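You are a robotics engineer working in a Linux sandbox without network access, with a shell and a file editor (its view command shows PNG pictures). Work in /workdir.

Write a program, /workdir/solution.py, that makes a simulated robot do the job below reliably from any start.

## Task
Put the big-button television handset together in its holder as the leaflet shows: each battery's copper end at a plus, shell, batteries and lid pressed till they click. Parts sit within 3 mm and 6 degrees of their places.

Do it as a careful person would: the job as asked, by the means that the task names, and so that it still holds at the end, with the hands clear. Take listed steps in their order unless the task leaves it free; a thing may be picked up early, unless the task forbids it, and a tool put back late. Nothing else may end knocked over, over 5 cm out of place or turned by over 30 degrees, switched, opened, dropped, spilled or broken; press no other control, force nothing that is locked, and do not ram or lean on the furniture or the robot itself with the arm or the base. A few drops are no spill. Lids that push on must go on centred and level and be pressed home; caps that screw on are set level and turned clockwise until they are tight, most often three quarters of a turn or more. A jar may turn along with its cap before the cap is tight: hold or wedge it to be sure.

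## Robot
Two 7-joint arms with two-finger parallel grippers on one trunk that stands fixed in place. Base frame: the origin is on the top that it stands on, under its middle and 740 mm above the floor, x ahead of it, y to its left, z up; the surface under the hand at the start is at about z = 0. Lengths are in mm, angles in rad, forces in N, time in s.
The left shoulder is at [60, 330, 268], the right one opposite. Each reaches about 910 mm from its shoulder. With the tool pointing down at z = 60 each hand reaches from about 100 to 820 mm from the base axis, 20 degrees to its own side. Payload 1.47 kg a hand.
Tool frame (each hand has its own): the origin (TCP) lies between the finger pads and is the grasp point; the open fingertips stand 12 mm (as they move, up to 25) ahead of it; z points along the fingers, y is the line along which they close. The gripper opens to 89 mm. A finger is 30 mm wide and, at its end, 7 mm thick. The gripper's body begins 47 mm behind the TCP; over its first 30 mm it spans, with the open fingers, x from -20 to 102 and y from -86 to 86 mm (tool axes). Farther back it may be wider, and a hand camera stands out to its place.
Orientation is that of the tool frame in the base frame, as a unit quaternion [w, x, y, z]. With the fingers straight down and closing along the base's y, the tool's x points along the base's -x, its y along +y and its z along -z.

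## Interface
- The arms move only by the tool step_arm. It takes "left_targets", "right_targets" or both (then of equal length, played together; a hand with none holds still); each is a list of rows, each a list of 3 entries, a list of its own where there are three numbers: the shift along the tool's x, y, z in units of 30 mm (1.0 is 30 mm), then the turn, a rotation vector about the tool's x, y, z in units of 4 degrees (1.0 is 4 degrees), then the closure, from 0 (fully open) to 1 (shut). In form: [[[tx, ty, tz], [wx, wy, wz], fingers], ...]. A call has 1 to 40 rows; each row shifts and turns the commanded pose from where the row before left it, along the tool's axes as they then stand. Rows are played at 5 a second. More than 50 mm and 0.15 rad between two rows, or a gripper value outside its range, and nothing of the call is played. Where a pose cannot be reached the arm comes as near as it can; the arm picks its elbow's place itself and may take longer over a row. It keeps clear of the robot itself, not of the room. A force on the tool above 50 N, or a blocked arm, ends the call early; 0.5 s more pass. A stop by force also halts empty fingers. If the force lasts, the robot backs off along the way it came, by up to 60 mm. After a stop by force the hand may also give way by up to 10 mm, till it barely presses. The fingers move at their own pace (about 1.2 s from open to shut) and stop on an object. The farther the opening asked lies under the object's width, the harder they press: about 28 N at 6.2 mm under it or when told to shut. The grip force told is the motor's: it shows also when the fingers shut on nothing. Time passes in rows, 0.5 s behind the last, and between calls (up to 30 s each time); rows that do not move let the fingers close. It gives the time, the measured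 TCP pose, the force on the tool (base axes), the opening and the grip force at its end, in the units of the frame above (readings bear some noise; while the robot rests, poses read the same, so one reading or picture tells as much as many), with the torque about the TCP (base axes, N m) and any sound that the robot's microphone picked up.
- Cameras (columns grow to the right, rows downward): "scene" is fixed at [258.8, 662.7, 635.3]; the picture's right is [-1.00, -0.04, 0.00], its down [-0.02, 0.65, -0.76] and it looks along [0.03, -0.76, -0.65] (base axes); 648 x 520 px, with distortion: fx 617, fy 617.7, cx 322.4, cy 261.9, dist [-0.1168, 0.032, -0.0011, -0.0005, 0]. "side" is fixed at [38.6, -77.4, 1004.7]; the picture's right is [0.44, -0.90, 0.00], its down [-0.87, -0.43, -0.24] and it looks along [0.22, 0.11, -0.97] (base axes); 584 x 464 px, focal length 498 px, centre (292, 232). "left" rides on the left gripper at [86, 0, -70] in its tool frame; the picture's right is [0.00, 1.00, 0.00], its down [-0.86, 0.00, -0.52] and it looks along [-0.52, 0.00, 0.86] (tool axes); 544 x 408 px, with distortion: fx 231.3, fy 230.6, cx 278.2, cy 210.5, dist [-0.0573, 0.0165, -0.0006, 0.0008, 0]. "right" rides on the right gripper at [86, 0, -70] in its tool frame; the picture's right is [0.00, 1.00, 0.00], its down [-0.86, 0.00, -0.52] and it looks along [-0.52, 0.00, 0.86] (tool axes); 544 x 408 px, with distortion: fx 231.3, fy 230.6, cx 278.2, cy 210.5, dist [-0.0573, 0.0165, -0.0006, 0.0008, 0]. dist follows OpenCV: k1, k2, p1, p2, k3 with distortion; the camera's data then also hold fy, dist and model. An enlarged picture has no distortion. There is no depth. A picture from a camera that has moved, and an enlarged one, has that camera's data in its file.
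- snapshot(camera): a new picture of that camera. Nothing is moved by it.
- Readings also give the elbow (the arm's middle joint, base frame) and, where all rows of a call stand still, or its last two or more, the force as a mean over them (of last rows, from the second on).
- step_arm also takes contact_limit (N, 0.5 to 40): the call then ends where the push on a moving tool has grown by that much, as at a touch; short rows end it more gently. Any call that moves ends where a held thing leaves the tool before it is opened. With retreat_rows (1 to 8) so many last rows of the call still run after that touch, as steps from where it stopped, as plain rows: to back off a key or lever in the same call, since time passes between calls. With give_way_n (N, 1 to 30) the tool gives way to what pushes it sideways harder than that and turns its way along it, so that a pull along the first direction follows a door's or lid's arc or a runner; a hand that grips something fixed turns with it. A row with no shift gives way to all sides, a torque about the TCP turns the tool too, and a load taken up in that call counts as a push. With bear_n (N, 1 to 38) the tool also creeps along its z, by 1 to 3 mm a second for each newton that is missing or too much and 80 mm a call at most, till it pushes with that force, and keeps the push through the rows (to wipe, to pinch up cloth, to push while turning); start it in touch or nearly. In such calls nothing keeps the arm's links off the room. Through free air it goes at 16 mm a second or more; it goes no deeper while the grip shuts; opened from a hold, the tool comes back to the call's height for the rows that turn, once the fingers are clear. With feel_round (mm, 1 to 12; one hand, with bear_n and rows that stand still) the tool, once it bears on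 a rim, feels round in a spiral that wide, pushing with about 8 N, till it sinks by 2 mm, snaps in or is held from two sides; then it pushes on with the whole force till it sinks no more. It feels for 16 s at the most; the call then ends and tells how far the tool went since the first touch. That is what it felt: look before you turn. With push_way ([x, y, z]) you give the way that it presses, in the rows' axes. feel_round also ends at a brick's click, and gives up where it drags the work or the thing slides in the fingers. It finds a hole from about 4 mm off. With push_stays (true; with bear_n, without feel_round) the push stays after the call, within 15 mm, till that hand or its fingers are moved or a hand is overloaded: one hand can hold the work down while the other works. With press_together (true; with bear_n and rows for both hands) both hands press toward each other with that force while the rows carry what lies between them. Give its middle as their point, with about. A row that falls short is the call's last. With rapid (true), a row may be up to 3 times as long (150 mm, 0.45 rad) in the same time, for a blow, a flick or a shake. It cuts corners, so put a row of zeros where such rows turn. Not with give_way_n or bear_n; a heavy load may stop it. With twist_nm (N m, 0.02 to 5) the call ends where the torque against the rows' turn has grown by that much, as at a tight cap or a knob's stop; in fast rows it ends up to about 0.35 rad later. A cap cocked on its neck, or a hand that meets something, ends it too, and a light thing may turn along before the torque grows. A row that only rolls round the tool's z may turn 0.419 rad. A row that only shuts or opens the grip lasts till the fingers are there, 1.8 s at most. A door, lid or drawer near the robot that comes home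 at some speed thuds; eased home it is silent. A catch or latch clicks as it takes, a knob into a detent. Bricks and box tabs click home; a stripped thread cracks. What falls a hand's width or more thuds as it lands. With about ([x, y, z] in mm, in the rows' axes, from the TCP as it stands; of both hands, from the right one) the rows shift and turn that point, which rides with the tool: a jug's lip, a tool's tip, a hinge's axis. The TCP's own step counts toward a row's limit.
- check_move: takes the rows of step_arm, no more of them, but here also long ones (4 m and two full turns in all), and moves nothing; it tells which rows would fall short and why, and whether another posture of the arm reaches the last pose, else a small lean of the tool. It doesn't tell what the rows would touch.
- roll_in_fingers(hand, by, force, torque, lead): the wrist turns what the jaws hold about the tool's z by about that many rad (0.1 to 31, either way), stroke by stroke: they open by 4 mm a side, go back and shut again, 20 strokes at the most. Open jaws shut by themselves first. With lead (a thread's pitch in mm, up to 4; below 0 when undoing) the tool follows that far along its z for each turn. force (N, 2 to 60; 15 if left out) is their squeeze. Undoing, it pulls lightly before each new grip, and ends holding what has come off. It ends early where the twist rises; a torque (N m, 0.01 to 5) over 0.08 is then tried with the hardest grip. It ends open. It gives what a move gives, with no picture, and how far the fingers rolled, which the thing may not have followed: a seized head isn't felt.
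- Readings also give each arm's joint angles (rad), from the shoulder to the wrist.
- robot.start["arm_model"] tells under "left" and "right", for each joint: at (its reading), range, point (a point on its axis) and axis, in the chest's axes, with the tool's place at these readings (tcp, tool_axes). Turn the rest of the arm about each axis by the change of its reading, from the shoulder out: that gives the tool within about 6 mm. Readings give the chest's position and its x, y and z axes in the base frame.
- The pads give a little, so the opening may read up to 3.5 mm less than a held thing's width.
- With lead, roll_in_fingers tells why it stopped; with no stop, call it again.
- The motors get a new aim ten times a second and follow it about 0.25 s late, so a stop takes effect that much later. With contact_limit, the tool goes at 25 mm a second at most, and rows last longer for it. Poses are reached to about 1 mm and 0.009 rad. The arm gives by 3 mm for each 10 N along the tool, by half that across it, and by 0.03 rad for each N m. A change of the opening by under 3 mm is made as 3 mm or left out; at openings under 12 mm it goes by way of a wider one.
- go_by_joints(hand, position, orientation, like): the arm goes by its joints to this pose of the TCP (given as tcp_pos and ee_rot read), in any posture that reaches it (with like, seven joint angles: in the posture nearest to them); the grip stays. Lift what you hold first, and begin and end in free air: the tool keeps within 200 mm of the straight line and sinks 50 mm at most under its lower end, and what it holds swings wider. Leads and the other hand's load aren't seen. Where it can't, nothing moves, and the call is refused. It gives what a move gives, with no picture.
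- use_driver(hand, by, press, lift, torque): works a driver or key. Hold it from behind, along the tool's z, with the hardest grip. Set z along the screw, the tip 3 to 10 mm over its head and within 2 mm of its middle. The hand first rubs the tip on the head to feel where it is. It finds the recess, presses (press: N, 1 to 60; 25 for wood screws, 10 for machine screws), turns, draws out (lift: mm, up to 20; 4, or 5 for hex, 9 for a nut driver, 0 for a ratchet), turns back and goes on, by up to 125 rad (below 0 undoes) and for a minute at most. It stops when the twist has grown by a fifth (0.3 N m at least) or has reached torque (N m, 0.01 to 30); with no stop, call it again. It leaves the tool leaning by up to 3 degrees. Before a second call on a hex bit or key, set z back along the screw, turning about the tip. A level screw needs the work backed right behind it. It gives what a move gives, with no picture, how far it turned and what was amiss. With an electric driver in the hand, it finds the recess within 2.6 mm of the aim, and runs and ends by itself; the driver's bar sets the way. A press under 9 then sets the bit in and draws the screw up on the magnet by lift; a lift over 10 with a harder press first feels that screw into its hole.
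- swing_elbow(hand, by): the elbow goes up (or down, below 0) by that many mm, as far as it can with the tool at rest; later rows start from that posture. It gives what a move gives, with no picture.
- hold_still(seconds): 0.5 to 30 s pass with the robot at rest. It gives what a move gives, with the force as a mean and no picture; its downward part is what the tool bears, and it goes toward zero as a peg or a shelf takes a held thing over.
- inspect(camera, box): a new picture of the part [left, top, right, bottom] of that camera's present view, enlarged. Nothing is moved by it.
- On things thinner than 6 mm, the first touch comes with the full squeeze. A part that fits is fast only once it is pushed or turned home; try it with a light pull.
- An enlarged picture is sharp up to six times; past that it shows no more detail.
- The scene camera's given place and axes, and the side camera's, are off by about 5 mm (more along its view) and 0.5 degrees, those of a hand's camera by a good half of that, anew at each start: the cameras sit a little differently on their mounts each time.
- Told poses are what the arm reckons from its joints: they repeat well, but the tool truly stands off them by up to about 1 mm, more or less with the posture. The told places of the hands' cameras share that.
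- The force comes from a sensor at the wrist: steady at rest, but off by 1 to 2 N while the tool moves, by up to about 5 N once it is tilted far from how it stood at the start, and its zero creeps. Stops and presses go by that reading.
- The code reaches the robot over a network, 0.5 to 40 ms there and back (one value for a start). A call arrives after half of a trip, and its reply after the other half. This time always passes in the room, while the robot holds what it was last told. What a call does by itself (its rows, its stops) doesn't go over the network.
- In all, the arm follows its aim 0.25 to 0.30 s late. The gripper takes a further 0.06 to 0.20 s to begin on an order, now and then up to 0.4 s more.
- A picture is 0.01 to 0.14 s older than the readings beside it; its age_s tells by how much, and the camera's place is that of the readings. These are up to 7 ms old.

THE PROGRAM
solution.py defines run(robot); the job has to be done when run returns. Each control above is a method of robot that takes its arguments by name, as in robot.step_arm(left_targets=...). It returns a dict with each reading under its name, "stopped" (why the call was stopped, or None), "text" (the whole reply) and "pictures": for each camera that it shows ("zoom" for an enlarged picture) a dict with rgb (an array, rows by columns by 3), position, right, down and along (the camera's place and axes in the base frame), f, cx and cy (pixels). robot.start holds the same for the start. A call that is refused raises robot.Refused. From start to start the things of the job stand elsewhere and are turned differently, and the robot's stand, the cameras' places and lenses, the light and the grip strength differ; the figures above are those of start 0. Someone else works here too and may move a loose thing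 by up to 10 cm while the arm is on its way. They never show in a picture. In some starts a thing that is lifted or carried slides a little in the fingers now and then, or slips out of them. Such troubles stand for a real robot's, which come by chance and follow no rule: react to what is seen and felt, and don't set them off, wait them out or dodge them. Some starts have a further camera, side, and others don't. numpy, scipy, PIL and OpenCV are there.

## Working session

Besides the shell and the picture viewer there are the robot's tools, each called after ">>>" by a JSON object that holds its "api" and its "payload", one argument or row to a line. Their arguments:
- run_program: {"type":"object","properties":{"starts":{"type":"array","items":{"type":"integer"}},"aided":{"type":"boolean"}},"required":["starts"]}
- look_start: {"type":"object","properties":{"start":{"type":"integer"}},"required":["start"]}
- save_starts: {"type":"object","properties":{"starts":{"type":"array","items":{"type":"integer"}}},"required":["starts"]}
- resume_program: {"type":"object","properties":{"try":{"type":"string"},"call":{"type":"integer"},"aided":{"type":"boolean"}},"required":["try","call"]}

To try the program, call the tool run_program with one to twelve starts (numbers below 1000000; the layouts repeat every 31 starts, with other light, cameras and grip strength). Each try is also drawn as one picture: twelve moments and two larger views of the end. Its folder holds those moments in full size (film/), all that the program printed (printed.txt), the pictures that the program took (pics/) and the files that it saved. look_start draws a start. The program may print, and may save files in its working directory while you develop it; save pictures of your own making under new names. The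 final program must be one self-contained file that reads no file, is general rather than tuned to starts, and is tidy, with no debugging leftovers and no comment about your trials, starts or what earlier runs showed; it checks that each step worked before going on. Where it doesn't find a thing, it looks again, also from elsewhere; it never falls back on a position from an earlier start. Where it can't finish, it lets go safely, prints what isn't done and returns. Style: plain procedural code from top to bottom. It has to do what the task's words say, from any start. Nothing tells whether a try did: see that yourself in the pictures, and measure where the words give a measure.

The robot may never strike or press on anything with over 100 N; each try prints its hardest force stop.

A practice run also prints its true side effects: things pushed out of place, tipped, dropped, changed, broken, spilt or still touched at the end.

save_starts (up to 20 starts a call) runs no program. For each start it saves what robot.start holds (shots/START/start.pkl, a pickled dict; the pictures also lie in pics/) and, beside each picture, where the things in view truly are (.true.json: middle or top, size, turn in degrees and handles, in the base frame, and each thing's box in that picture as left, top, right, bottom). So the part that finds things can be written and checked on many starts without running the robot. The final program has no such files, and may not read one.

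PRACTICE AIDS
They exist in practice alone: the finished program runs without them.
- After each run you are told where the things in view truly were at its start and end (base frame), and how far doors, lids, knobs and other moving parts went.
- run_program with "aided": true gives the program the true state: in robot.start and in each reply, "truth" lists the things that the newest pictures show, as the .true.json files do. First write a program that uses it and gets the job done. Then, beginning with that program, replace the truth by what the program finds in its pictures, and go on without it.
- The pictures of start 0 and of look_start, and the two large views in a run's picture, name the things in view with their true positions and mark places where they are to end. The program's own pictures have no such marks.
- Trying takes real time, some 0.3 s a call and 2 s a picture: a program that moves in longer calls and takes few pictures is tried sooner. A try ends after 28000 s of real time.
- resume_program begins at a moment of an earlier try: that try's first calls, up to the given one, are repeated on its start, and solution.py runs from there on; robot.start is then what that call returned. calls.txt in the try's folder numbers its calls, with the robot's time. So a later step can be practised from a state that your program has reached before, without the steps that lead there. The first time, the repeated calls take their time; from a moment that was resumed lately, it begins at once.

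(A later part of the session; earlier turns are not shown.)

```bash
cd /workdir && cat src/a_head.py src/b_motion.py src/bb_models.py
```

```text
from contextlib import suppress
from copy import copy
from itertools import product
from types import SimpleNamespace

import cv2
import numpy as np
from numpy.linalg import inv, norm
from scipy.optimize import least_squares
from scipy.spatial.transform import Rotation

SIDE = {"left": 1, "right": -1}
OTHER = {"left": "right", "right": "left"}
SHOULDER = {"left": np.array([60.0, 330.0]), "right": np.array([60.0, -330.0])}
CAMERA = np.array([86.0, 0.0, -70.0])
CROSSING = 78
HAND_CORNERS = np.array([(x, side * y, z) for side in (-1, 1) for x, y, z in (
    (110, 20, -55), (110, 20, -95), (20, 65, -47), (-20, 65, -47), (-64, 18, -78), (-45, 45, -200), (45, 45, -200))])
job = SimpleNamespace()


class Unfinished(Exception):
    """The job cannot go on."""


# ---------------------------------------------------------------- poses

def pose(position=(0, 0, 0), yaw=0.0, pitch=0.0):
    """A 4 x 4 pose; the angles are in degrees."""
    out = np.eye(4)
    out[:3, :3] = Rotation.from_euler("ZY", [yaw, pitch], degrees=True).as_matrix()
    out[:3, 3] = position
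    return out


def twist(shift=(0, 0, 0), turn=(0, 0, 0)):
    """A 4 x 4 pose from a shift and a rotation vector."""
    out = pose(shift)
    out[:3, :3] = Rotation.from_rotvec(turn).as_matrix()
    return out


def turn_of(frame):
    return Rotation.from_matrix(frame[:3, :3]).as_rotvec()


def yaw_of(frame):
    """The heading of a frame, from its y axis, which pitching leaves alone."""
    return np.degrees(np.arctan2(-frame[0, 1], frame[1, 1]))


def apply(frame, points):
    return np.asarray(points, float) @ frame[:3, :3].T + frame[:3, 3]


def raised(frame, by):
    return pose((0, 0, by)) @ frame


def backed(frame, by):
    """A hand pose drawn back along the fingers."""
    return frame @ pose((0, 0, -by))


def wrap(degrees, period=360):
    return (degrees + period / 2) % period - period / 2


def hand_pose(position, yaw, lean=0.0):
    """Fingers down, the camera looking towards yaw; a lean of 31 has it look straight down."""
    return pose(position, yaw, 180 + lean)


# ---------------------------------------------------------------- moving

def call(name, **arguments):
    reply = getattr(job.robot, name)(**arguments)
    job.now.update(reply)
    job.clicks += any(sound in str(reply.get("heard")) for sound in ("snap", "click"))
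    return reply


def tool(hand):
    w, x, y, z = job.now[hand + "_ee_rot"]
    return twist(job.now[hand + "_tcp_pos"], Rotation.from_quat([x, y, z, w]).as_rotvec())


def rows_through(hand, frames):
    rows = []
    for here, there in zip([job.aim[hand], *frames], frames):
        step = inv(here) @ there
        rows.append([(step[:3, 3] / 30).tolist(), (np.degrees(turn_of(step)) / 4).tolist(), job.closure[hand]])
    return rows


def winding(hand, frame):
    """How far the wrist is wound from the end of its range, in degrees."""
    out = frame[:2, 3] - SHOULDER[hand]
    return (SIDE[hand] * (yaw_of(frame) - np.degrees(np.arctan2(out[1], out[0]))) + 25) % 360 - 25


def line(start, goal, step, about=0.0):
    """The poses after start on the straight line to goal; it turns the way round that is nearer to about."""
    turn = about + wrap(yaw_of(goal) - yaw_of(start) - about)
    lean = turn_of(inv(pose(yaw=turn) @ start) @ goal)
    shift = goal[:3, 3] - start[:3, 3]
    count = int(max(norm(shift) / step, (abs(np.radians(turn)) + norm(lean)) / 0.14)) + 1
    frames = []
    for part in np.arange(1, count + 1) / count:
        frames.append(pose(yaw=part * turn) @ start @ twist(turn=part * lean))
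        frames[-1][:3, 3] = start[:3, 3] + part * shift
    return frames


def path(hand, goals):
    """The poses from where the hand is by way of the goals, turning as the wrist's range allows."""
    frames = [job.aim[hand]]
    wound = np.degrees(job.now[hand + "_joint angles"][6]) + 160
    for goal in goals:
        step = 24 if job.closure[hand] == 1 else 48
        frames += line(frames[-1], goal, step, SIDE[hand] * (winding(hand, goal) - wound))
        wound = winding(hand, goal)
    return frames[1:]


def play(hand, frames, **options):
    """Plays the poses and keeps track of the arm's aim, which the tool follows only to a millimetre."""
    rows = rows_through(hand, frames)
    for first in range(0, len(rows), 40):
        reply = call("step_arm", **{hand + "_targets": rows[first:first + 40]}, **options)
        if reply["stopped"]:
            break
    error = inv(frames[-1]) @ tool(hand)
    trust = 1 if reply["stopped"] or norm(error[:3, 3]) > 1.6 else 0.35
    job.aim[hand] = frames[-1] @ twist(trust * error[:3, 3], trust * turn_of(error))
    return reply


def intrusion(frame):
    """How deep a hand at that pose is in the room that the table, leaflet, router and wall may take up."""
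    if job.bench is None:
        return 0
    x, y, z = apply(inv(job.bench) @ frame, HAND_CORNERS).T
    leaflet = np.min([y - 140 - 0.68 * z, x - job.leaflet_end + 10, 260 - x], 0)
    router = np.min([y - 125, x - 245, 180 - z], 0)
    return max(leaflet.max(), router.max(), y.max() - 310, 30 - z.min(), 0)


def strain(hand, frame):
    """How unwelcome a hand pose is: 0 is easy, and above 100 it is hardly to be had."""
    wrist, corners = apply(frame, (0, 0, -245)), apply(frame, HAND_CORNERS)
    reach = norm(wrist[:2] - SHOULDER[hand])
    stretch = np.hypot(reach - 76, wrist[2] - 268) + 76
    cramped = max(260 + 0.35 * max(frame[2, 3] - 30, 0) - reach, 0)
    if job.bench is not None and apply(inv(job.bench), (*SHOULDER[hand], 0))[1] > 45:
        cramped *= 3  # the elbow of a folded arm swings out, and this shoulder stands near the wall
    depths = [intrusion(frame), 200 - reach, 185 - norm(wrist[:2] - SHOULDER[OTHER[hand]]),
              *[62 - norm(corners[:, :2] - column, axis=1).min() for column in ((0, 0), *SHOULDER.values())]]
    return cramped + max(stretch - 620, 0) + 0.3 * max(abs(winding(hand, frame) - 140) - 110, 0) + 4 * max(depths)


def effort(hand, frame):
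    """The strain of a pose, plus a little for the turn that leads there."""
    return strain(hand, frame) + 0.05 * abs(winding(hand, frame) - winding(hand, tool(hand)))


def twisted(hand):
    """Whether the arm's first and third joints have turned far against each other."""
    return abs(job.now[hand + "_joint angles"][2]) > 1.5


def straighten(hand):
    """Brings the elbow over the line from the shoulder to the wrist, away from the wall and the joints' limits."""
    if twisted(hand):
        lift(hand, max(170 - tool(hand)[2, 3], 0))
        joints = job.now[hand + "_joint angles"]
        with suppress(job.robot.Refused):
            call("go_by_joints", hand=hand, position=job.now[hand + "_tcp_pos"], orientation=job.now[hand + "_ee_rot"],
                 like=[joints[0] + joints[2], 0, 0, joints[3], 0, joints[5], joints[6]])
            job.aim[hand] = tool(hand)
    out = apply(tool(hand), (0, 0, -245))[:2] - SHOULDER[hand]
    if abs(np.linalg.det([out / norm(out), job.now[hand + "_elbow"][:2] - SHOULDER[hand]])) > 45:
        call("swing_elbow", hand=hand, by=300)


def route(hand, goal, height):
    """The way of least strain to the goal, crossing with the TCP at that height or more."""
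    here = job.aim[hand]
    start, end = raised(here, max(height - here[2, 3], 0)), raised(goal, max(height - goal[2, 3], 0))
    spots = [start[:3, 3], end[:3, 3]]
    if job.bench is not None:
        spots.append(apply(job.bench, (0, -40, max(start[2, 3], end[2, 3]))))
    paths = []
    for turning in [[], *[[pose(spot - frame[:3, 3]) @ frame for frame in (start, end)] for spot in spots]]:
        goals = [start, *turning, end, goal]
        paths.append(path(hand, [b for a, b in zip([here] + goals, goals) if not np.allclose(a, b)]) + [goal])
    return min(paths, key=lambda frames: max(strain(hand, frame) for frame in frames) + 0.3 * len(frames))


def go(hand, goal, height=0.0):
    """Takes the hand to the goal, feeling its way where it passes close to things; tells whether it got there."""
    if intrusion(goal) > 45:
        return False
    for _ in range(2):
        straighten(hand)
        job.way = route(hand, goal, height)
        care = {"contact_limit": 10} if max(map(intrusion, job.way)) > 8 else {}
        if play(hand, job.way, **care)["stopped"]:
            return False
        if not twisted(hand):
            break
    return norm(tool(hand)[:3, 3] - goal[:3, 3]) < 4


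def slide(hand, goal):
    """A short, straight move."""
    play(hand, line(job.aim[hand], goal, 12) + [goal])


def lift(hand, by):
    slide(hand, raised(job.aim[hand], by))


def creep(hand, goal, by_way_of=None):
    """Moves gently towards the goal, up to the first touch; gives how far above it the hand ends."""
    frames = [job.aim[hand]] + ([] if by_way_of is None else line(job.aim[hand], by_way_of, 5))
    play(hand, frames[1:] + line(frames[-1], goal, 2) + [goal], contact_limit=4)
    return tool(hand)[2, 3] - goal[2, 3]


def bear(hand, force, rows, **options):
    """Pushes along the fingers with that force; gives the reply."""
    return play(hand, [job.aim[hand]] * rows, bear_n=force, **options)


def set_opening(hand, opening):
    job.closure[hand] = float(np.clip(1 - opening / 89, 0, 1))
    play(hand, [job.aim[hand]])


def viewpoint(point, distance, yaw, lean=0.0, sight=(-0.3, 0, 0.954)):
    """The hand pose that shows the point along that line of sight, given in the tool's axes."""
    frame = hand_pose((0, 0, 0), yaw, lean)
    frame[:3, 3] = point - apply(frame, CAMERA + distance * np.array(sight) / norm(sight))
    return frame


def park(hand):
    """Takes a hand up and out of the other's way."""
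    spots = [hand_pose((*(SHOULDER[hand] + 370 * pose(yaw=way)[:2, 0]), 300), way + 30 * SIDE[hand])
             for way in range(-75, 76, 15)]
    work = apply(job.bench, (0, -40, 0))[:2]
    spot = min(spots, key=lambda frame: strain(hand, frame) - min(norm(frame[:2, 3] - work), 600))
    if norm(tool(hand)[:3, 3] - spot[:3, 3]) > 20:
        go(hand, spot, 200)

# ---------------------------------------------------------------- what the things look like
# A model is a list of convex prisms. A prism's tint is the change of colour on crossing its edge inwards.

DARK, LIGHT = (-0.58, -0.58, -0.58), (0.58, 0.58, 0.58)
WOOD, GREY, TEAL, GREEN = (1, 0, -1), (-1, 0, 1), (-1, 0.6, 0.4), (-1, 1, 0)


def prism(corners, top, height=0.0, tint=(0, 0, 0), axes=np.eye(4)):
    return SimpleNamespace(corners=np.array(corners, float), top=top, bottom=top - height, tint=tint, axes=axes)


def oblong(length, width, x=0.0, y=0.0, radius=0.0):
    corners = []
    for quarter, (i, j) in enumerate([(1, 1), (-1, 1), (-1, -1), (1, -1)]):
        for angle in np.pi / 2 * (quarter + np.linspace(0, 1, 6 if radius else 1)):
            corners.append((x + i * (length / 2 - radius) + radius * np.cos(angle),
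                            y + j * (width / 2 - radius) + radius * np.sin(angle)))
    return corners


def disc(diameter, x=0.0, y=0.0):
    return [(x + diameter / 2 * np.cos(a), y + diameter / 2 * np.sin(a)) for a in np.arange(28) * np.pi / 14]


def button(cap, flange, stem):
    return [prism(cap, 6, 4.9), prism(flange, 7.25, 1.25), prism(stem, 15.05, 7.8), prism(disc(5.35), 15.5, tint=DARK)]


SQUARE = button(oblong(12, 12), oblong(16, 16), oblong(8, 8))
ROCKER = button(oblong(26, 11), oblong(30, 15), oblong(14, 8))
ROUND = button(disc(14), disc(18), oblong(8, 8))
BIG = button(disc(24), disc(28), oblong(12, 12))
BOARD = [prism(oblong(184, 48), 1.6, tint=GREEN), prism(oblong(20, 16, -2), 10.6, 9),
         prism(disc(5, 86, -13), 1.6), prism(disc(5, -86), 1.6),
         *[prism(disc(3.3, 75.4, 5.9 * k), 1.6, tint=LIGHT) for k in range(-3, 4)]]
BACK = [prism(oblong(196, 56, radius=7), 20, 20), prism(oblong(50, 30, 40), 20, tint=LIGHT),
        prism(oblong(47, 39, -49.5), 20)]
BATTERY = [prism(disc(10.1), 11.5, 33.2, TEAL, pose(pitch=90)), prism(disc(10.1), 21.7, 10.2, WOOD, pose(pitch=90))]
LID = [prism(oblong(54.7, 44.7), 3, 2.6)]
HOLES = [prism(outline, 16.7, tint=WOOD) for outline in (
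    disc(15, 73, 11), oblong(27, 12, 40, 12.5), oblong(27, 12, 40, -12.5), disc(25, 2),
    *[oblong(13, 13, x, y) for x in (-58, -30) for y in (-12.5, 12.5)])]
RIM = [prism(oblong(190, 3, 0, y), 23, 6) for y in (-26.5, 26.5)] + [
    prism(oblong(3, 50, x), 23, 6) for x in (-96.5, 96.5)]
POSTS = [prism(disc(size, x, y), top, height) for x, y in ((86, -13), (-86, 0))
         for size, top, height in ((8, 27, 10), (4, 32, 5))]
PEGS = [prism(oblong(5, 4, x, y), 0, 5) for x in (-13, 13) for y in (-8, 8)]
BENCH = [prism(oblong(3000, 3000), 0, 50), prism(oblong(222, 82), 17, 17),
         *[prism(oblong(222, 16, 0, y), 23, 6) for y in (-33, 33)],
         *[prism(oblong(16, 82, x), 23, 6) for x in (-103, 103)]]


def thing(name, model, colour, patch, seat=(0, 0, 0), **more):
    """A part of the handset.

    colour, patch: the hue and saturation (None is grey) and the size that it shows from above
    base, seat: the part that it goes into, and where
    button: whether it is one of the buttons, which may tumble and are too small to hide their base
    foot, rest: its height on the bare table, and where it is laid out
    handle, tips, shallow: where along it and how high on it the fingertips go, and how much higher they may stay
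    widths, play: what the fingers close on, by the hand's turn against it, and how much wider they come down
    faces, tipping: which ways round the hand may stand, and how far it tips the part as it sets it down
    entry, release: how far above its seat it begins to go in, and is let go
    leeway: how much higher than that it may be let go
    press: the height of its top, if it has to be pressed till it clicks
    spots: where to look at it closely
    place, held: its frame on the bench and in the hand, while these are known
    trail: the frames near which it may have fallen, and may lie anyhow
    way, failed: the way of taking it that is planned, and those that did not work"""
    plain = dict(base=None, button=False, symmetry=360, foot=0.0, rest=0.0, handle=0, shallow=2.2, play=14,
                 faces=(0, 180), tipping=0, entry=6, release=-0.5, leeway=3, press=None, spots=[(0, 0)], place=None,
                 held=None, trail=[], way=None, failed=[], seated=False)
    return SimpleNamespace(name=name, model=model, colour=colour, patch=np.array(patch), seat=pose(seat),
                           **{**plain, **more})


def handset_parts(shell):
    """The parts in the leaflet's order."""
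    key = dict(base=shell, button=True, tips=9.5, shallow=3.3, release=3.2, leeway=1.5)
    stem = dict(key, symmetry=90, widths={0: 8, 90: 8})
    rocker = dict(key, symmetry=180, widths={0: 8, 90: 14})
    back = thing("back shell", BACK, None, (196, 56), (0, 0, 23), base=shell, widths={0: 56}, tips=7, entry=13,
                 press=20, spots=[(-55, 0), (50, 0)])
    cell = dict(base=back, foot=5.25, rest=5.25, widths={0: 10.5, 90: 44}, play=7, tips=-3, shallow=1.6, entry=11,
                release=9.5, leeway=1.5, press=5.25)
    parts = [
        thing("round button", ROUND, (1, 0.7), (18, 18), (73, 11, 11), **stem),
        thing("first rocker", ROCKER, None, (30, 15), (40, 12.5, 11), **rocker),
        thing("second rocker", ROCKER, None, (30, 15), (40, -12.5, 11), **rocker),
        thing("big button", BIG, (265, 0.55), (28, 28), (2, 0, 11), **dict(stem, widths={0: 12, 90: 12})),
        thing("orange button", SQUARE, (23, 0.83), (16, 16), (-30, 12.5, 11), **stem),
        thing("green button", SQUARE, (127, 0.45), (16, 16), (-30, -12.5, 11), **stem),
        thing("yellow button", SQUARE, (47, 0.88), (16, 16), (-58, 12.5, 11), **stem),
        thing("blue button", SQUARE, (222, 0.65), (16, 16), (-58, -12.5, 11), **stem),
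        thing("circuit board", BOARD, (140, 0.42), (184, 48), (0, 0, 27), base=shell, rest=12, handle=-2,
              widths={0: 16, 90: 20}, tips=3.2, spots=[(-60, 0), (60, 0)]),
        back,
        thing("first battery", BATTERY, (178, 0.42), (33, 10), (-49.5, -7.2, 14.25), **cell),
        thing("second battery", BATTERY, (178, 0.42), (33, 10), (-49.5, 7.2, 14.25), **cell),
        thing("battery lid", LID, None, (55, 45), (-49.5, 0, 20), base=back, foot=3.7, rest=17.8,
              widths={0: 45, 90: 55}, tips=-1, shallow=1.6, release=0, leeway=2.6, press=3.4)]
    parts[11].seat = parts[11].seat @ pose(yaw=180)
    return parts
```

```bash
cd /workdir && cat src/c_camera.py src/d_fit.py src/e_find.py
```

```text
# ---------------------------------------------------------------- pictures

def camera_pose(picture):
    axes = np.c_[picture["right"], picture["down"], picture["along"]]
    return twist(picture["position"], Rotation.from_matrix(axes).as_rotvec())


def tip_length(opening):
    """How far the fingertips stand ahead of the TCP."""
    return np.interp(opening, (27, 45, 62, 89), (25.3, 23.4, 20.6, 12.2))


def in_front(camera):
    """The fingers that stand in a hand camera's view, as a list of model and frame."""
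    if camera not in SIDE:
        return []
    tip, gap = tip_length(job.now[camera + "_opening"]), job.now[camera + "_opening"] + 3
    fingers = [prism(oblong(33, thickness, 0, side * (gap + thickness) / 2), tip - back, 40)
               for side in (-1, 1) for thickness, back in ((7, -0.5), (13, 7), (40, 35))]
    return [(fingers + [prism(oblong(70, 170), -40, 60)], tool(camera))]


def prepared(picture, camera):
    """A picture with its camera's pose and lens, corrected by the calibration."""
    mount, lens = job.mount.get(camera, (np.eye(4), 1.0))
    smooth = cv2.GaussianBlur(picture["rgb"].astype(np.float32), (0, 0), 1.0)
    return SimpleNamespace(
        rgb=picture["rgb"], smooth=smooth, grain=1.5 + 1.5 * np.median(norm(smooth[2:] - smooth[:-2], axis=2)),
        camera=camera, pose=camera_pose(picture) @ mount, dist=picture.get("dist"), in_front=in_front(camera),
        focal=lens * np.array([picture["f"], picture.get("fy", picture["f"])]),
        centre=np.array([picture["cx"], picture["cy"]]))


def project(picture, points):
    local = apply(inv(picture.pose), points)
    depth = np.maximum(local[..., 2], 1e-3)
    x, y = np.clip(local[..., 0] / depth, -2, 2), np.clip(local[..., 1] / depth, -2, 2)
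    if picture.dist is not None:
        k1, k2, p1, p2, k3 = picture.dist
        r2 = x * x + y * y
        radial = 1 + r2 * (k1 + r2 * (k2 + r2 * k3))
        x, y = (x * radial + 2 * p1 * x * y + p2 * (r2 + 2 * x * x),
                y * radial + 2 * p2 * x * y + p1 * (r2 + 2 * y * y))
    return np.stack([x, y], -1) * picture.focal + picture.centre


def snapshot(camera):
    return prepared(job.robot.snapshot(camera=camera)["pictures"][camera], camera)


def hand_view(hand):
    """Where a hand's camera looks now, without a new picture."""
    view = SimpleNamespace(**vars(job.first_views[hand]))
    view.pose = tool(hand) @ job.first_views[hand].on_tool @ job.mount[hand][0]
    return view


def enlarge(view, point, span):
    """An enlarged picture, about span mm wide, of what the view shows round the point."""
    size = np.array(view.rgb.shape[1::-1])
    width = span * view.focal[0] / apply(inv(view.pose), point)[2]
    half = np.clip(width / size[0], 1 / 6, 0.9) * size / 2
    middle = np.clip(project(view, point), half, size - half)
    box = np.r_[middle - half, middle + half].round().astype(int).tolist()
    return prepared(job.robot.inspect(camera=view.camera, box=box)["pictures"]["zoom"], view.camera)

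# ---------------------------------------------------------------- fitting models to pictures

def hidden(points, eye, model):
    """Which points a prism of the model hides from the eye; all in the model's frame."""
    out = np.zeros(len(points), bool)
    for solid in model:
        if solid.top > solid.bottom:
            start, end = apply(inv(solid.axes), points), apply(inv(solid.axes), eye)
            sides = np.roll(solid.corners, -1, 0) - solid.corners
            sides = sides[:, ::-1] * (1, -1) / norm(sides, axis=1)[:, None]
            faces = np.vstack([np.c_[sides, np.zeros(len(sides))], (0, 0, 1), (0, 0, -1)])
            limits = np.r_[(sides * solid.corners).sum(1), solid.top, -solid.bottom] - 0.15
            slope = (end - start) @ faces.T + 1e-9
            crossing = (limits - start @ faces.T) / slope
            out |= np.where(slope < 0, crossing, 0).max(1) < np.where(slope > 0, crossing, 1).min(1)
    return out


def prism_edges(solid, eye):
    """Rows of point, outward normal across the line of sight and tint along the edges of a prism."""
    eye = apply(inv(solid.axes), eye)
    low, high = [np.c_[solid.corners, np.full(len(solid.corners), z)] for z in (solid.bottom, solid.top)]
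    starts, ends = high, np.roll(high, -1, 0)
    if solid.top > solid.bottom:
        facing = np.cross(ends - high, eye - high)[:, 2] < 0
        upright = (facing != np.roll(facing, 1)) | (len(high) == 4)
        starts, ends = np.vstack([starts, low, low[upright]]), np.vstack([ends, np.roll(low, -1, 0), high[upright]])
    lengths = norm(ends - starts, axis=1)
    counts = np.ceil(np.minimum(lengths / 1.4, 2.2 * np.sqrt(lengths))).astype(int)
    parts = np.concatenate([(np.arange(count) + 1) / (count + 1) for count in counts])
    along = np.repeat(ends - starts, counts, 0)
    points = np.repeat(starts, counts, 0) + parts[:, None] * along
    normals = np.cross(points - eye, along)
    outward = np.where((normals * (points - (low + high).mean(0) / 2)).sum(1) < 0, -1, 1)
    normals *= (outward / norm(normals, axis=1))[:, None]
    return np.c_[apply(solid.axes, points), normals @ solid.axes[:3, :3].T, np.tile(solid.tint, (len(points), 1))]


def visible_edges(picture, model, frame):
    eye = apply(inv(frame), picture.pose[:3, 3])
    edges = np.vstack([prism_edges(solid, eye) for solid in model])
    pixels = project(picture, apply(frame, edges[:, :3]))
    edges = edges[((pixels > 5) & (pixels < np.array(picture.rgb.shape[1::-1]) - 6)).all(1)]
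    for other, place in [(model, frame), *picture.in_front]:
        points = apply(inv(place) @ frame, edges[:, :3])
        edges = edges[~hidden(points, apply(inv(place), picture.pose[:3, 3]), other)]
    return edges[:, :3], edges[:, 3:6], edges[:, 6:]


def sample(image, pixels):
    flat = pixels.reshape(len(pixels), -1, 2).astype(np.float32)
    return cv2.remap(image, flat, None, cv2.INTER_LINEAR, borderMode=cv2.BORDER_REPLICATE).reshape(
        *pixels.shape[:-1], 3)


def contrast(change, tints):
    """The strength of edges from the change of colour across them (edge, trial, colour)."""
    tinted = np.maximum((change * tints[:, None]).sum(2), 0)
    return np.where(tints.any(1)[:, None], tinted, norm(change, axis=2))


def pixel_size(picture, frame):
    return norm(frame[:3, 3] - picture.pose[:3, 3]) / picture.focal[0]


def search(picture, model, frames, span):
    """Of the frames, each shifted level by up to span mm, the one whose edges show best; gives it and its score."""
    ticks = np.linspace(-span, span, 17)
    shifts = np.stack(np.meshgrid(ticks, ticks, [0]), -1).reshape(-1, 3)
    blur = max(span / 14 / pixel_size(picture, frames[0]), 1)
    image = cv2.GaussianBlur(picture.rgb.astype(np.float32), (0, 0), blur)
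    best, most = frames[0], 0
    for frame in frames:
        points, normals, tints = visible_edges(picture, model, frame)
        if len(points) > 10:
            some = slice(None, None, len(points) // 150 + 1)
            points, normals = apply(frame, points[some]), normals[some] @ frame[:3, :3].T
            across = project(picture, points + 0.1 * normals) - project(picture, points)
            across *= (blur / norm(across, axis=1))[:, None]
            pixels = project(picture, points[:, None] + shifts)
            change = sample(image, pixels - across[:, None]) - sample(image, pixels + across[:, None])
            strength = contrast(change, tints[some])
            scores = (strength / (strength + 10)).sum(0) / max(len(points), 70)
            if scores.max() > most:
                best, most = pose(shifts[scores.argmax()]) @ frame, scores.max()
    return best, most


def edge_offsets(picture, model, frame, reach):
    """For each edge point: how a twist of the frame moves it, and how far off the picture shows it (or nan)."""
    points, normals, tints = visible_edges(picture, model, frame)
    if len(points) == 0:
        return np.zeros((0, 7))
    pixels = project(picture, apply(frame, points))
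    across = (project(picture, apply(frame, points + 0.01 * normals)) - pixels) * 100
    scale = norm(across, axis=1)
    across /= scale[:, None]
    count = int(np.clip(reach * np.median(scale), 3, 50))
    ticks = np.arange(-count - 1, count + 2)
    strips = (pixels[:, None, None] + ticks[:, None, None] * across[:, None, None]
              + np.arange(-2, 3)[:, None] * (across[:, ::-1] * (1, -1))[:, None, None])
    colours = sample(picture.smooth, strips).mean(2)
    strength = contrast(colours[:, :-2] - colours[:, 2:], tints)
    peaks = (strength[:, 1:-1] >= np.maximum(strength[:, :-2], strength[:, 2:])) & (strength[:, 1:-1] > picture.grain)
    index = (peaks * np.sqrt(strength[:, 1:-1]) * np.exp(-(ticks[2:-2] / count) ** 2)).argmax(1)
    before, peak, after = [strength[np.arange(len(points)), index + k] for k in range(3)]
    offsets = ticks[index + 2] + (after - before) / np.maximum(2 * (2 * peak - before - after), 1e-6)
    return np.c_[normals, np.cross(points, normals), np.where(peaks.any(1), offsets / scale, np.nan)]


def fit(pictures, model, frame, freedom, reach=1.5):
    """Moves the frame till the model's edges lie on those in the pictures; gives it and the share that do.

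    freedom is how far it may be off along (mm) and about (degrees) its own axes."""
    stiffness = (np.array(freedom) * np.repeat([1, np.pi / 180], 3)) ** -2.0
    close = max(0.25, 1.2 * max(pixel_size(picture, frame) for picture in pictures))
    moved = np.zeros(6)
    for within in np.geomspace(max(reach, 2 * close), 2 * close, 6):
        edges = np.vstack([edge_offsets(picture, model, frame, within) for picture in pictures])
        seen = edges[~np.isnan(edges[:, 6])]
        if len(seen) < 20:
            return frame, 0.0
        levers, offsets, step = seen[:, :6], seen[:, 6], np.zeros(6)
        for spread in within * np.array([0.7, 0.5, 0.35, 0.35]):
            weights = (1 + ((offsets - levers @ step) / spread) ** 2) ** -2 / spread ** 2 / 4
            step = np.linalg.solve(levers.T * weights @ levers + np.diag(stiffness),
                                   levers.T * weights @ offsets - stiffness * moved)
        frame, moved = frame @ twist(step[:3], step[3:]), moved + step
    return frame, (abs(offsets - levers @ step) < close).sum() / max(len(edges), 70)

# ---------------------------------------------------------------- finding things

def height_of(part):
    """The height in its own frame at which a part shows its colour."""
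    return 0.0 if part.model is BATTERY else min(part.model[0].top + 2, 20)


def on_level(view, pixels, z):
    """The points at height z that the view shows at these pixels."""
    matrix = np.vstack([np.c_[np.diag(view.focal), view.centre], (0, 0, 1)])
    lens = np.zeros(5) if view.dist is None else np.array(view.dist, float)
    rays = cv2.undistortPoints(np.array(pixels, float).reshape(-1, 1, 2), matrix, lens)[:, 0]
    rays = np.c_[rays, np.ones(len(rays))] @ view.pose[:3, :3].T
    return view.pose[:3, 3] + rays * ((z - view.pose[2, 3]) / np.minimum(rays[:, 2:], -0.05))


def in_work_area(view, point):
    """Whether a point lies on the table before the leaflet and is not behind the fingers."""
    for model, frame in view.in_front:
        if hidden(apply(inv(frame), [point]), apply(inv(frame), view.pose[:3, 3]), model)[0]:
            return False
    if job.bench is None:
        return norm(point) < 1000
    x, y, _ = apply(inv(job.bench), point)
    return -460 < x < 400 and -380 < y < (330 if x < -200 else 175 if x < 245 else 135)


def patches(view, part):
    """Frames of the patches in the view that have about the part's colour and size, the likeliest first."""
    white = np.median(view.smooth[:250].reshape(-1, 3), 0).astype(np.float32)
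    hue, saturation, value = cv2.split(cv2.cvtColor(view.rgb / white, cv2.COLOR_RGB2HSV))
    if part.colour is None:
        masks = [(saturation < 0.28) & (value < limit) for limit in (0.45, 0.55, 0.65, 0.75)]
    else:
        masks = [(abs(wrap(hue - part.colour[0])) < 13) & (saturation > share * part.colour[1])
                 for share in (0.5, 0.75, 0.9)]
    found = []
    for mask in masks:
        for contour in cv2.findContours(mask.astype(np.uint8), cv2.RETR_LIST, cv2.CHAIN_APPROX_SIMPLE)[0]:
            if cv2.contourArea(contour, True) < -6:
                outline = on_level(view, contour, part.rest + height_of(part))[:, :2].astype(np.float32)
                centre, size, angle = cv2.minAreaRect(outline)
                misfit = abs((np.sort(size)[::-1] - part.patch) / (9 + 0.14 * part.patch)).max()
                filled = cv2.contourArea(outline) / (size[0] * size[1] + 1)
                if misfit < 1 and filled > 0.55 and in_work_area(view, (*centre, part.rest)):
                    found.append((misfit - filled, pose((*centre, part.rest), angle + 90 * (size[0] < size[1]))))
    frames = []
    for misfit, frame in sorted(found, key=lambda entry: entry[0]):
        if all(norm(frame[:3, 3] - other[:3, 3]) > 9 for other in frames):
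            frames.append(frame)
    return frames


def along_sight(picture, point, z):
    """The point at height z that the picture shows in the same spot as the given one."""
    eye = picture.pose[:3, 3]
    return eye + (point - eye) * (z - eye[2]) / (point[2] - eye[2])


def lying(picture, part, frame, z, roll=0.0, pitch=0.0):
    """The frame of a part that shows where the given one does, but lies at that height and tilt."""
    middle = (0, 0, height_of(part))
    tilted = pose(along_sight(picture, apply(frame, middle), z + middle[2]), yaw_of(frame), pitch)
    return tilted @ twist(turn=(np.radians(roll), 0, 0)) @ inv(pose(middle))


def plain_lies(picture, part, frame):
    """The ways in which a part that is laid out or set down may lie, each with its freedom."""
    ways = [(z, 0) for z in {part.rest, part.foot}]
    if part.model is BATTERY:
        ways += [(13.25, 0), (9.9, 12.7), (9.9, -12.7)]
    depth = 5 if part is job.shell else 0.15
    return [(lying(picture, part, frame, z, 0, slope), (5, 5, depth + bool(slope), 0.01, 0.1 + bool(slope), 10))
            for z, slope in ways]


def stray_lies(picture, part, frame):
    """The ways in which a part that has fallen may lie, each with its freedom."""
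    roll, pitch = np.minimum(900 / part.patch[::-1], 25) * (part.model is not BATTERY, 1)
    tilts = set(product((0, roll, -roll), (0, pitch, -pitch)))
    levels = (0, 12, 24, 42) if job.back.seated else (0, 12, 24)
    if part.button:
        tilts |= {(180, 0), *[tilt for angle in (68, -68, 120, -120) for tilt in ((angle, 0), (0, angle))]}
        levels = (0, 19)
    frames = [frame] + [lying(picture, part, frame, part.foot + z, *tilt) for z, tilt in product(levels, tilts)]
    return [(frame, (6, 6, 10, roll + 0.01, pitch, 15)) for frame in frames]


def match(pictures, part, frame, turns, span):
    """The best fit of a part that lies within span mm of the frame, turned about so far; gives frame and share."""
    def likeliest(lies):
        found = []
        for lie, freedom in lies(pictures[0], part, frame):
            middle = pose(apply(lie, (0, 0, height_of(part))))
            frames = [middle @ pose(yaw=turn) @ inv(middle) @ lie for turn in turns]
            found.append((*search(pictures[0], part.model, frames, span), freedom))
        return sorted(found, key=lambda entry: -entry[1])[:14]

    fits = [fit(pictures, part.model, found, freedom, 2.2) for found, _, freedom in likeliest(plain_lies)]
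    for found, _, freedom in likeliest(stray_lies) if part.trail else []:
        found, _ = fit(pictures, part.model, found, freedom, 2.2 + 0.02 * part.patch[0])
        found, share = fit(pictures, part.model, found, freedom, 2.2)
        fits.append((found, share - 0.05))
    return max(fits, key=lambda entry: entry[1])


def identify(view, part, patch, slack=0):
    """Fits the part to an enlarged picture of a patch, or of what lies near it; gives its frame and share."""
    span = 7 + 0.02 * part.patch[0] + slack
    picture = enlarge(view, apply(patch, (0, 0, height_of(part))), 1.2 * part.patch[0] + 26 + 2 * span)
    if part.model is BATTERY:
        return max((match([picture], part, patch @ pose(yaw=turn) @ pose((5, 0, 0)), range(-12, 13, 4), span)
                    for turn in (0, 180)), key=lambda entry: entry[1])
    turns = range(0, part.symmetry, 10)
    if part.symmetry == 360:
        skews = range(-15, 16, 3) if slack else range(-6, 7, 2)
        turns = [turn + skew for turn in (0, 180) for skew in skews]
    return match([picture], part, patch, turns, span)
```

```bash
cd /workdir && cat src/f_look.py src/g_work.py
```

```text
def level(frame):
    return pose((*frame[:2, 3], 0), yaw_of(frame))


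def search_views():
    """Views in which to look for the holder: those of the start, then new ones from high up."""
    yield from [job.first_views[name] for name in ("scene", "right", "left", "side") if name in job.first_views]
    for way in (-45, 0, 45):
        for hand in SIDE:
            yaw = way * SIDE[hand]
            go(hand, hand_pose((*(SHOULDER[hand] + 380 * pose(yaw=yaw)[:2, 0]), 330), yaw), 330)
            yield snapshot(hand)
            yield snapshot("scene")


def shell_in(view):
    """The front shell's frame as the view shows it, or None."""
    for patch in patches(view, job.shell)[:3]:
        frame, share = identify(view, job.shell, patch)
        if share > 0.5:
            return frame
    return None


def find_holder():
    for view in search_views():
        frame = shell_in(view)
        if frame is not None:
            job.bench = level(frame)
            return
    raise Unfinished("the front shell was not found")


def close_ups(part, frame, span=0):
    """Enlarged pictures of a part that is taken to be at that frame."""
    span = max(span, min(part.patch[0] + 40, 110))
    return [enlarge(hand_view(job.hand), apply(frame, (*spot, height_of(part))), span) for spot in part.spots]


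def shell_model():
    """What there is to see of the front shell."""
    return [hole for hole, part in zip(HOLES, job.parts) if not part.seated] + RIM + POSTS


def calibrate(hand):
    """Finds how the hand's camera really sits, and the shell's true place, from views of the shell."""
    job.mount[hand] = (np.eye(4), 1.0)
    model, middle = shell_model(), pose((0, 0, 17))
    out = job.bench[:2, 3] - SHOULDER[hand]
    shots = []
    for wound, distance, sight in ((40, 260, (-0.3, 0, 1)), (100, 170, (-0.6, 0.35, 1)), (200, 170, (-0.5, -0.3, 1)),
                                   (150, 220, (-0.2, 0.3, 1))):
        yaw = np.degrees(np.arctan2(out[1], out[0])) + SIDE[hand] * wound
        views = [viewpoint(apply(job.bench, (0, 0, 17)), distance, yaw + turn, 0, sight)
                 for turn in (0, 15, -15, 30, -30, 45, -45)]
        go(hand, min(views, key=lambda frame: max(strain(hand, frame), 10)), 100)
        if not shots and len(job.mount) == 1:
            seen = shell_in(snapshot(hand))
            job.bench = job.bench if seen is None else level(seen)
        pictures = close_ups(job.shell, job.bench)
        frame, _ = search(pictures[0], model, [job.bench], 8)
        frame, share = fit(pictures, model, frame, (5, 5, 5, 1, 1, 2), 2.5)
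        if share > 0.5:
            shots.append((pictures, frame))
    if len(shots) < 2:
        del job.mount[hand]
        return

    def misfit(x):
        errors = [x / (3, 3, 4, 0.4, 0.4, 0.4, 0.5, 50, 50, 0.7, 50)]
        for pictures, frame in shots:
            seen = inv(pictures[0].pose) @ frame @ middle
            seen[2, 3] *= 1 + x[6] / 100
            error = inv(job.bench @ pose(x[7:10], x[10]) @ middle) @ pictures[0].pose @ twist(
                x[:3], np.radians(x[3:6])) @ seen
            errors += [error[:3, 3] / 0.2, np.degrees(turn_of(error)) / (0.2, 0.2, 0.06)]
        return np.concatenate(errors)

    job.bench = level(job.bench)
    x = least_squares(misfit, np.zeros(11)).x
    job.mount[hand] = (twist(x[:3], np.radians(x[3:6])), 1 + x[6] / 100)
    job.shell.place = job.bench = job.bench @ pose(x[7:10], x[10])


def use(hand):
    """Makes this the working hand."""
    if hand != job.hand:
        park(OTHER[hand])
        job.hand = hand


def calibrate_hands():
    """Calibrates the camera of each hand that reaches the holder, the nearer one last."""
    for hand in sorted(SIDE, key=lambda hand: -norm(job.bench[:2, 3] - SHOULDER[hand])):
        if min(strain(hand, job.bench @ hand_pose((0, 0, 100), yaw)) for yaw in range(0, 360, 90)) < 10:
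            use(hand)
            calibrate(hand)
    if not job.mount:
        raise Unfinished("no hand's camera shows the front shell")
    if job.hand not in job.mount:
        use(*job.mount)


def pick_out(view, part, guesses):
    """The frame at which the view shows a missing part, at a patch or near one of the guesses, or None."""
    def is_new(frame):
        return all(norm(frame[:3, 3] - other.place[:3, 3]) > 7 for other in job.parts if other.place is not None)

    spots = [patch for patch in patches(view, part)
             if is_new(patch) and (part.trail or (abs(apply(inv(job.bench), patch[:3, 3])[:2]) > (111, 41)).any())]
    best, most = None, 0.55 if part.trail else 0.6
    for spot, slack in [*product(spots[:4], [0]), *product(guesses, [6])]:
        frame, share = identify(view, part, spot, slack)
        if share > most and is_new(frame):
            best, most = frame, share
        if most > 0.72:
            break
    return best


def look_down(point, distance, heading):
    """Has the working hand look down on the point, along the heading if that is easy; tells whether it can."""
    def cost(frame):
        return effort(job.hand, frame) + 10 * abs(np.sin(np.radians(yaw_of(frame) - heading)))

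    views = [viewpoint(point, distance, heading + turn, lean) for turn in range(0, 360, 30) for lean in (15, 0)]
    view = min(views, key=cost)
    job.closure[job.hand] = 0.0
    return strain(job.hand, view) < 100 and go(job.hand, view, 100)


def survey(part):
    """Takes a close look at a part that has been found astray; forgets its trail if it lies as if set down."""
    if look_down(apply(part.place, (0, 0, height_of(part))), 125 + 0.5 * part.patch[0], yaw_of(part.place) + 90):
        frame, share = identify(hand_view(job.hand), part, part.place)
        part.place = frame if share > 0.5 else None
        if frame[2, 2] > 0.9999 and min(abs(frame[2, 3] - z) for z in (part.rest, part.foot)) < 0.5 < share:
            part.trail = []


def look_for(part):
    """Looks where a part may have fallen, then over the table from one place after another, till it shows."""
    across = yaw_of(job.bench) + 90
    looks = [(apply(job.bench, (*spot, 0)), 340, across, []) for spot in (
        (0, -120), (0, 60), (-190, -20), (190, -60), (-170, -170), (60, -220), (-200, 130), (0, 0))]
    if part.trail:
        middle = np.mean([frame[:3, 3] for frame in part.trail], 0)
        guesses = part.trail if part.colour is None else []
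        looks = [(middle, 220 + 0.4 * part.patch[0], heading, guesses) for heading in (across, across + 90)] + looks
    for point, distance, heading, guesses in looks:
        if not look_down(point, distance, heading):
            continue
        view = snapshot(job.hand)
        for other in job.parts:
            if other.place is None:
                other.place = pick_out(view, other, guesses if other is part else [])
        if part.place is not None and part.trail:
            survey(part)
        if part.place is not None:
            return
    if part.trail:
        raise Unfinished(f"the {part.name} was not found")
    lose(part, [job.bench])
    look_for(part)


def lose(part, frames):
    """Notes that a part may have fallen near those frames."""
    part.place, part.trail = None, []
    for frame in frames:
        spot = raised(level(frame), part.foot + 15)
        if all(norm(spot[:3, 3] - other[:3, 3]) > 12 for other in part.trail):
            part.trail.append(spot)

# ---------------------------------------------------------------- taking parts

# A way of taking a part is the hand, its turn against the part and its slant: how far it leans, is set off along the
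# fingers' width and is turned off the square. A part that is taken at a slant is set down and taken anew.
SLANTS = sorted((60 * any(slant) + np.dot(np.abs(slant), (1.3, 1, 1)), slant)
                for slant in product((0, 22, -22, 35, -35), (0, 11, -11), (0, 25, -25)))


def grip(part, turn, lean=0, aside=0, skew=0):
    """The hand's pose in the frame of a part that it takes."""
    dip = min(part.patch[turn % 180 // 90] / 2, 15) * np.tan(np.radians(abs(lean)))
    fingertips = hand_pose((part.handle, 0, part.tips + max(dip - 1.9, 0)), turn + skew, lean)
    return fingertips @ pose((aside, 0, -tip_length(part.widths[turn % 180])))


def surroundings(part):
    """The models and frames of the things that stand about a part."""
    things = [(other.model, other.place) for other in job.parts
              if other.name != part.name and other.place is not None]
    if part.model is BATTERY and 12.5 < part.place[2, 3] < 14 and not part.trail:
        things.append((PEGS, part.place))
    return things + [(BENCH + POSTS, job.bench)]


def covered(points, things):
    """The share of the points that lie in or under one of the things."""
    return np.any([hidden(apply(inv(frame), points), apply(inv(frame), (0, 0, 1e5)), model)
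                   for model, frame in things], 0).mean()


def crowding(part, frame, width):
    """How badly other things stand in the way of the fingers that come down on a part from that hand pose."""
    shares = []
    for margin in (0, 4):
        edge = (width + part.play) / 2 + margin
        fingers = [(x, side * y, tip_length(width) - back) for x in np.linspace(-16 - margin, 16 + margin, 9)
                   for side in (-1, 1) for y, back in ((width / 2 + 1, 0), (edge, 0), (edge + 7, 0), (edge + 12, 10))]
        shares.append(covered(apply(frame, fingers), surroundings(part)))
    return 150 * (shares[0] > 0) + 400 * shares[0] + 200 * shares[1]


def best_way(part):
    """The best way of taking a part and, where it fits several ways round, the best seat."""
    seats = [part.seat @ pose(yaw=turn) for turn in range(0, 360, part.symmetry)]
    best, least = None, np.inf
    for (awkwardness, slant), axis, half in product(SLANTS, part.widths, part.faces):
        if awkwardness - 40 > least or (slant[2] and not part.button):
            continue
        start = part.place @ grip(part, axis + half, *slant)
        failures = [(20, 60)[way[2] == slant] for way in part.failed if way[1] % 180 == axis]
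        hindrance = awkwardness + crowding(part, start, part.widths[axis]) + 0.6 * part.widths[axis] + sum(failures)
        for hand, seat in product(job.mount, seats):
            way, end = (hand, axis + half, slant), part.base.place @ seat @ grip(part, axis + half)
            cost = (hindrance + effort(hand, start) + strain(hand, end) + 60 * (hand != job.hand)
                    + 0.08 * abs(winding(hand, start) - winding(hand, end))
                    + 80 * part.failed.count(way) - 40 * (way == part.way))
            if cost < least:
                best, least = (way, seat), cost
    return best


def plan(part):
    """Settles the way of taking a part. One that lies far back shows that the leaflet ends short of it."""
    x, y, _ = apply(inv(job.bench), part.place[:3, 3])
    if y > 160:
        job.leaflet_end = np.clip(x + 25, job.leaflet_end, -175)
    if part.model is LID and abs(wrap(yaw_of(part.place) - yaw_of(job.bench))) > 90:
        part.place = part.place @ pose(yaw=180)
    part.way, part.seat = best_way(part)
    hand, part.turn, part.slant = part.way
    part.grip, part.width = grip(part, part.turn, *part.slant), part.widths[part.turn % 180]
    use(hand)


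def hover(frame, opening):
    """Takes the empty hand to where its camera shows what lies under that pose."""
    job.closure[job.hand] = 1 - opening / 89
    return go(job.hand, raised(frame, 35), CROSSING)


def locate(part):
    """Takes a close look at a loose part and tells whether it is still there."""
    frame, share = match(close_ups(part, part.place), part, part.place, (-4, 0, 4), 7)
    if share > 0.45:
        part.place = frame
    else:
        lose(part, [part.place])
    return part.place is not None


def holding(part):
    """Whether the fingers, told to shut, stand at the part's width."""
    set_opening(job.hand, 0)
    return abs(job.now[job.hand + "_opening"] - part.width) < 3


def grasp(part):
    """Comes down on a part with open fingers and shuts them; tells whether they hold it."""
    hand, goal = job.hand, part.place @ part.grip
    deeper = 2 if part.trail else 0
    job.closure[hand] = 1 - (part.width + part.play) / 89
    if creep(hand, backed(goal, -deeper), backed(goal, 14)) > part.shallow + 2 * deeper:
        return False
    squared = part.place @ pose(yaw=part.slant[2])
    part.held = inv(goal) @ squared
    part.held[[0, 2], 3] = (inv(tool(hand)) @ squared)[[0, 2], 3]
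    job.load = part
    return holding(part)


def let_go(part):
    set_opening(job.hand, max(job.now[job.hand + "_opening"], part.width) + 8)
    part.held = job.load = None
    lift(job.hand, 30)


def pick_up(part):
    """Takes a part that has been found; tells whether that worked."""
    plan(part)
    if not (part.button or part.trail) and hover(part.base.place @ part.seat @ grip(part, part.turn), 60):
        measure_base(part)
    if hover(part.place @ part.grip, part.width + 20):
        if not (part.trail or (locate(part) and best_way(part)[0] == part.way)):
            return False
        if grasp(part):
            return True
        let_go(part)
        lose(part, [part.place])
    part.failed.append(part.way)
    return False


def free_spot(part):
    """A place on the bare table where the part is easy to set down and to take."""
    things = surroundings(part)
    room = [(x, y, 1 - part.foot) for x, y in product(*[np.linspace(-1, 1, 9) * (size / 2 + 30) for size in part.patch])]
    options = []
    for x, y in product(np.arange(-200, 80 - part.patch[0] / 2, 20), range(-190, 31, 20)):
        spot = pose(apply(job.bench, (x, y, part.foot)), yaw_of(part.place))
        cost = 2000 * covered(apply(spot, room), things) + 0.05 * norm((spot - part.place)[:2, 3])
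        for turn in range(0, 360, 45 if part.tipping else 360):
            frame, again = spot @ pose(yaw=turn, pitch=part.tipping), spot @ pose(yaw=turn) @ grip(part, part.turn)
            options.append((cost + effort(job.hand, frame @ part.grip) + strain(job.hand, again), frame))
    return min(options, key=lambda option: option[0])[1]


def set_down(part):
    """Sets the held part down on the bare table; if it has been lost, notes where."""
    hand, place = job.hand, free_spot(part)
    goal = place @ inv(part.held)
    if holding(part):
        go(hand, raised(goal, 15), CROSSING)
    if holding(part):
        creep(hand, raised(goal, -5))
        part.place, part.trail = pose((*(tool(hand) - goal)[:2, 3], 0)) @ place, []
    else:
        lose(part, [frame @ part.held for frame in (*job.way, tool(hand)) if norm((frame - tool(hand))[:3, 3]) < 75])
    part.way = None
    part.failed.clear()
    let_go(part)


def turn_over(part):
    """Takes a tumbled button by the sides of its flange and sets it down a good way nearer to upright."""
    stem, side = part.place[:3, 2], int(abs(part.place[2, 1]) < abs(part.place[2, 0]))
    across = np.cross(stem, (0, 0, 1))
    if len(part.model[0].corners) == 4:
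        across = np.copysign(1, across @ part.place[:3, side]) * part.place[:3, side]
    flange = pose(apply(part.place, (0, 0, 6.6)), np.degrees(np.arctan2(-across[0], across[1])))
    stand_in = copy(part)
    vars(stand_in).update(place=flange, widths={0: part.patch[side]}, handle=-4, tips=-4, foot=10, shallow=0, play=10,
                          faces=(0,), tipping=50)
    if pick_up(stand_in):
        set_down(stand_in)
    lose(part, stand_in.trail or [stand_in.place])


# ---------------------------------------------------------------- putting parts in

def sits_well(part):
    """Looks at the held part and tells whether it still sits in the fingers as it was taken."""
    frame = tool(job.hand) @ part.held
    along, across = np.roll((2, 0.4), part.turn % 180 // 90)
    seen, share = fit(close_ups(part, frame), part.model, frame, (along, across, 0.1, 0.2, 0.2, 0.2), 2)
    return share > 0.3 and norm(seen[:3, 3] - frame[:3, 3]) < 1.8


def measure_base(part):
    """Brings the place of what the part goes into up to date, if the camera shows enough of it."""
    base = part.base
    pictures = close_ups(part, base.place @ part.seat, 120)
    for picture in pictures:
        picture.in_front += [(other.model, other.place) for other in job.parts if other.seated and other.base is base]
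        if part.held is not None:
            picture.in_front.append((part.model, tool(job.hand) @ part.held))
    model = shell_model() if base is job.shell else base.model
    frame, share = fit(pictures, model, base.place, (1.5, 1.5, 0.3, 0.02, 0.02, 0.4), 2)
    if share > 0.4:
        base.place = frame


def lower_in(part):
    """Lowers the held part into its seat, feeling for it if need be; tells whether it got there."""
    if part.button:
        measure_base(part)
    hand, goal = job.hand, part.base.place @ part.seat @ inv(part.held)
    if creep(hand, raised(goal, part.release), raised(goal, part.entry + 2)) > part.leeway:
        bear(hand, 6, 5, feel_round=3)
    return tool(hand)[2, 3] - goal[2, 3] - part.release < part.leeway + 0.4


def shows_seated(part):
    """Whether the camera, from where it is, shows a part in its seat."""
    seat = part.base.place @ part.seat
    frame, share = fit(close_ups(part, seat), part.model, seat, (2, 2, 0.3, 0.3, 0.3, 3), 2.5)
    error = inv(seat) @ frame
    if share > (0.4 if part.press else 0.6) and norm(error[:3, 3]) < 2.8 and abs(yaw_of(error)) < 4.5:
        part.place, part.trail = frame, []
    else:
        lose(part, [*part.trail, seat])
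    return part.place is not None


def press_home(part, clicks):
    """Presses on a part with shut fingers till more than so many clicks have been heard."""
    hand = job.hand
    top = min((hand_pose(apply(part.place, (0, 0, part.press + 24.3)), yaw_of(part.place) + turn)
               for turn in (0, 180)), key=lambda frame: effort(hand, frame))
    set_opening(hand, 0)
    go(hand, raised(top, 12))
    creep(hand, raised(top, -2))
    for force in (12, 22, 30, 38):
        bear(hand, force, 8)
        if job.clicks > clicks:
            break
    lift(hand, 30)


def put_in(part):
    """Carries the held part to its seat and puts it in; tells whether it is home."""
    clicks = job.clicks
    above = raised(part.base.place @ part.seat, part.entry + 5) @ inv(part.held)
    if go(job.hand, above, CROSSING) and sits_well(part) and (lower_in(part) or job.clicks > clicks):
        let_go(part)
    else:
        set_down(part)
        if part.place is not None:
            return False
    seat = part.base.place @ part.seat
    hover(seat @ part.grip, part.width + 24)
    if part.press is None:
        return shows_seated(part)
    if shows_seated(part):
        press_home(part, clicks)
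    if job.clicks == clicks:
        lose(part, [*part.trail, seat])
        return False
    part.place, part.trail = seat, []
    return True
```

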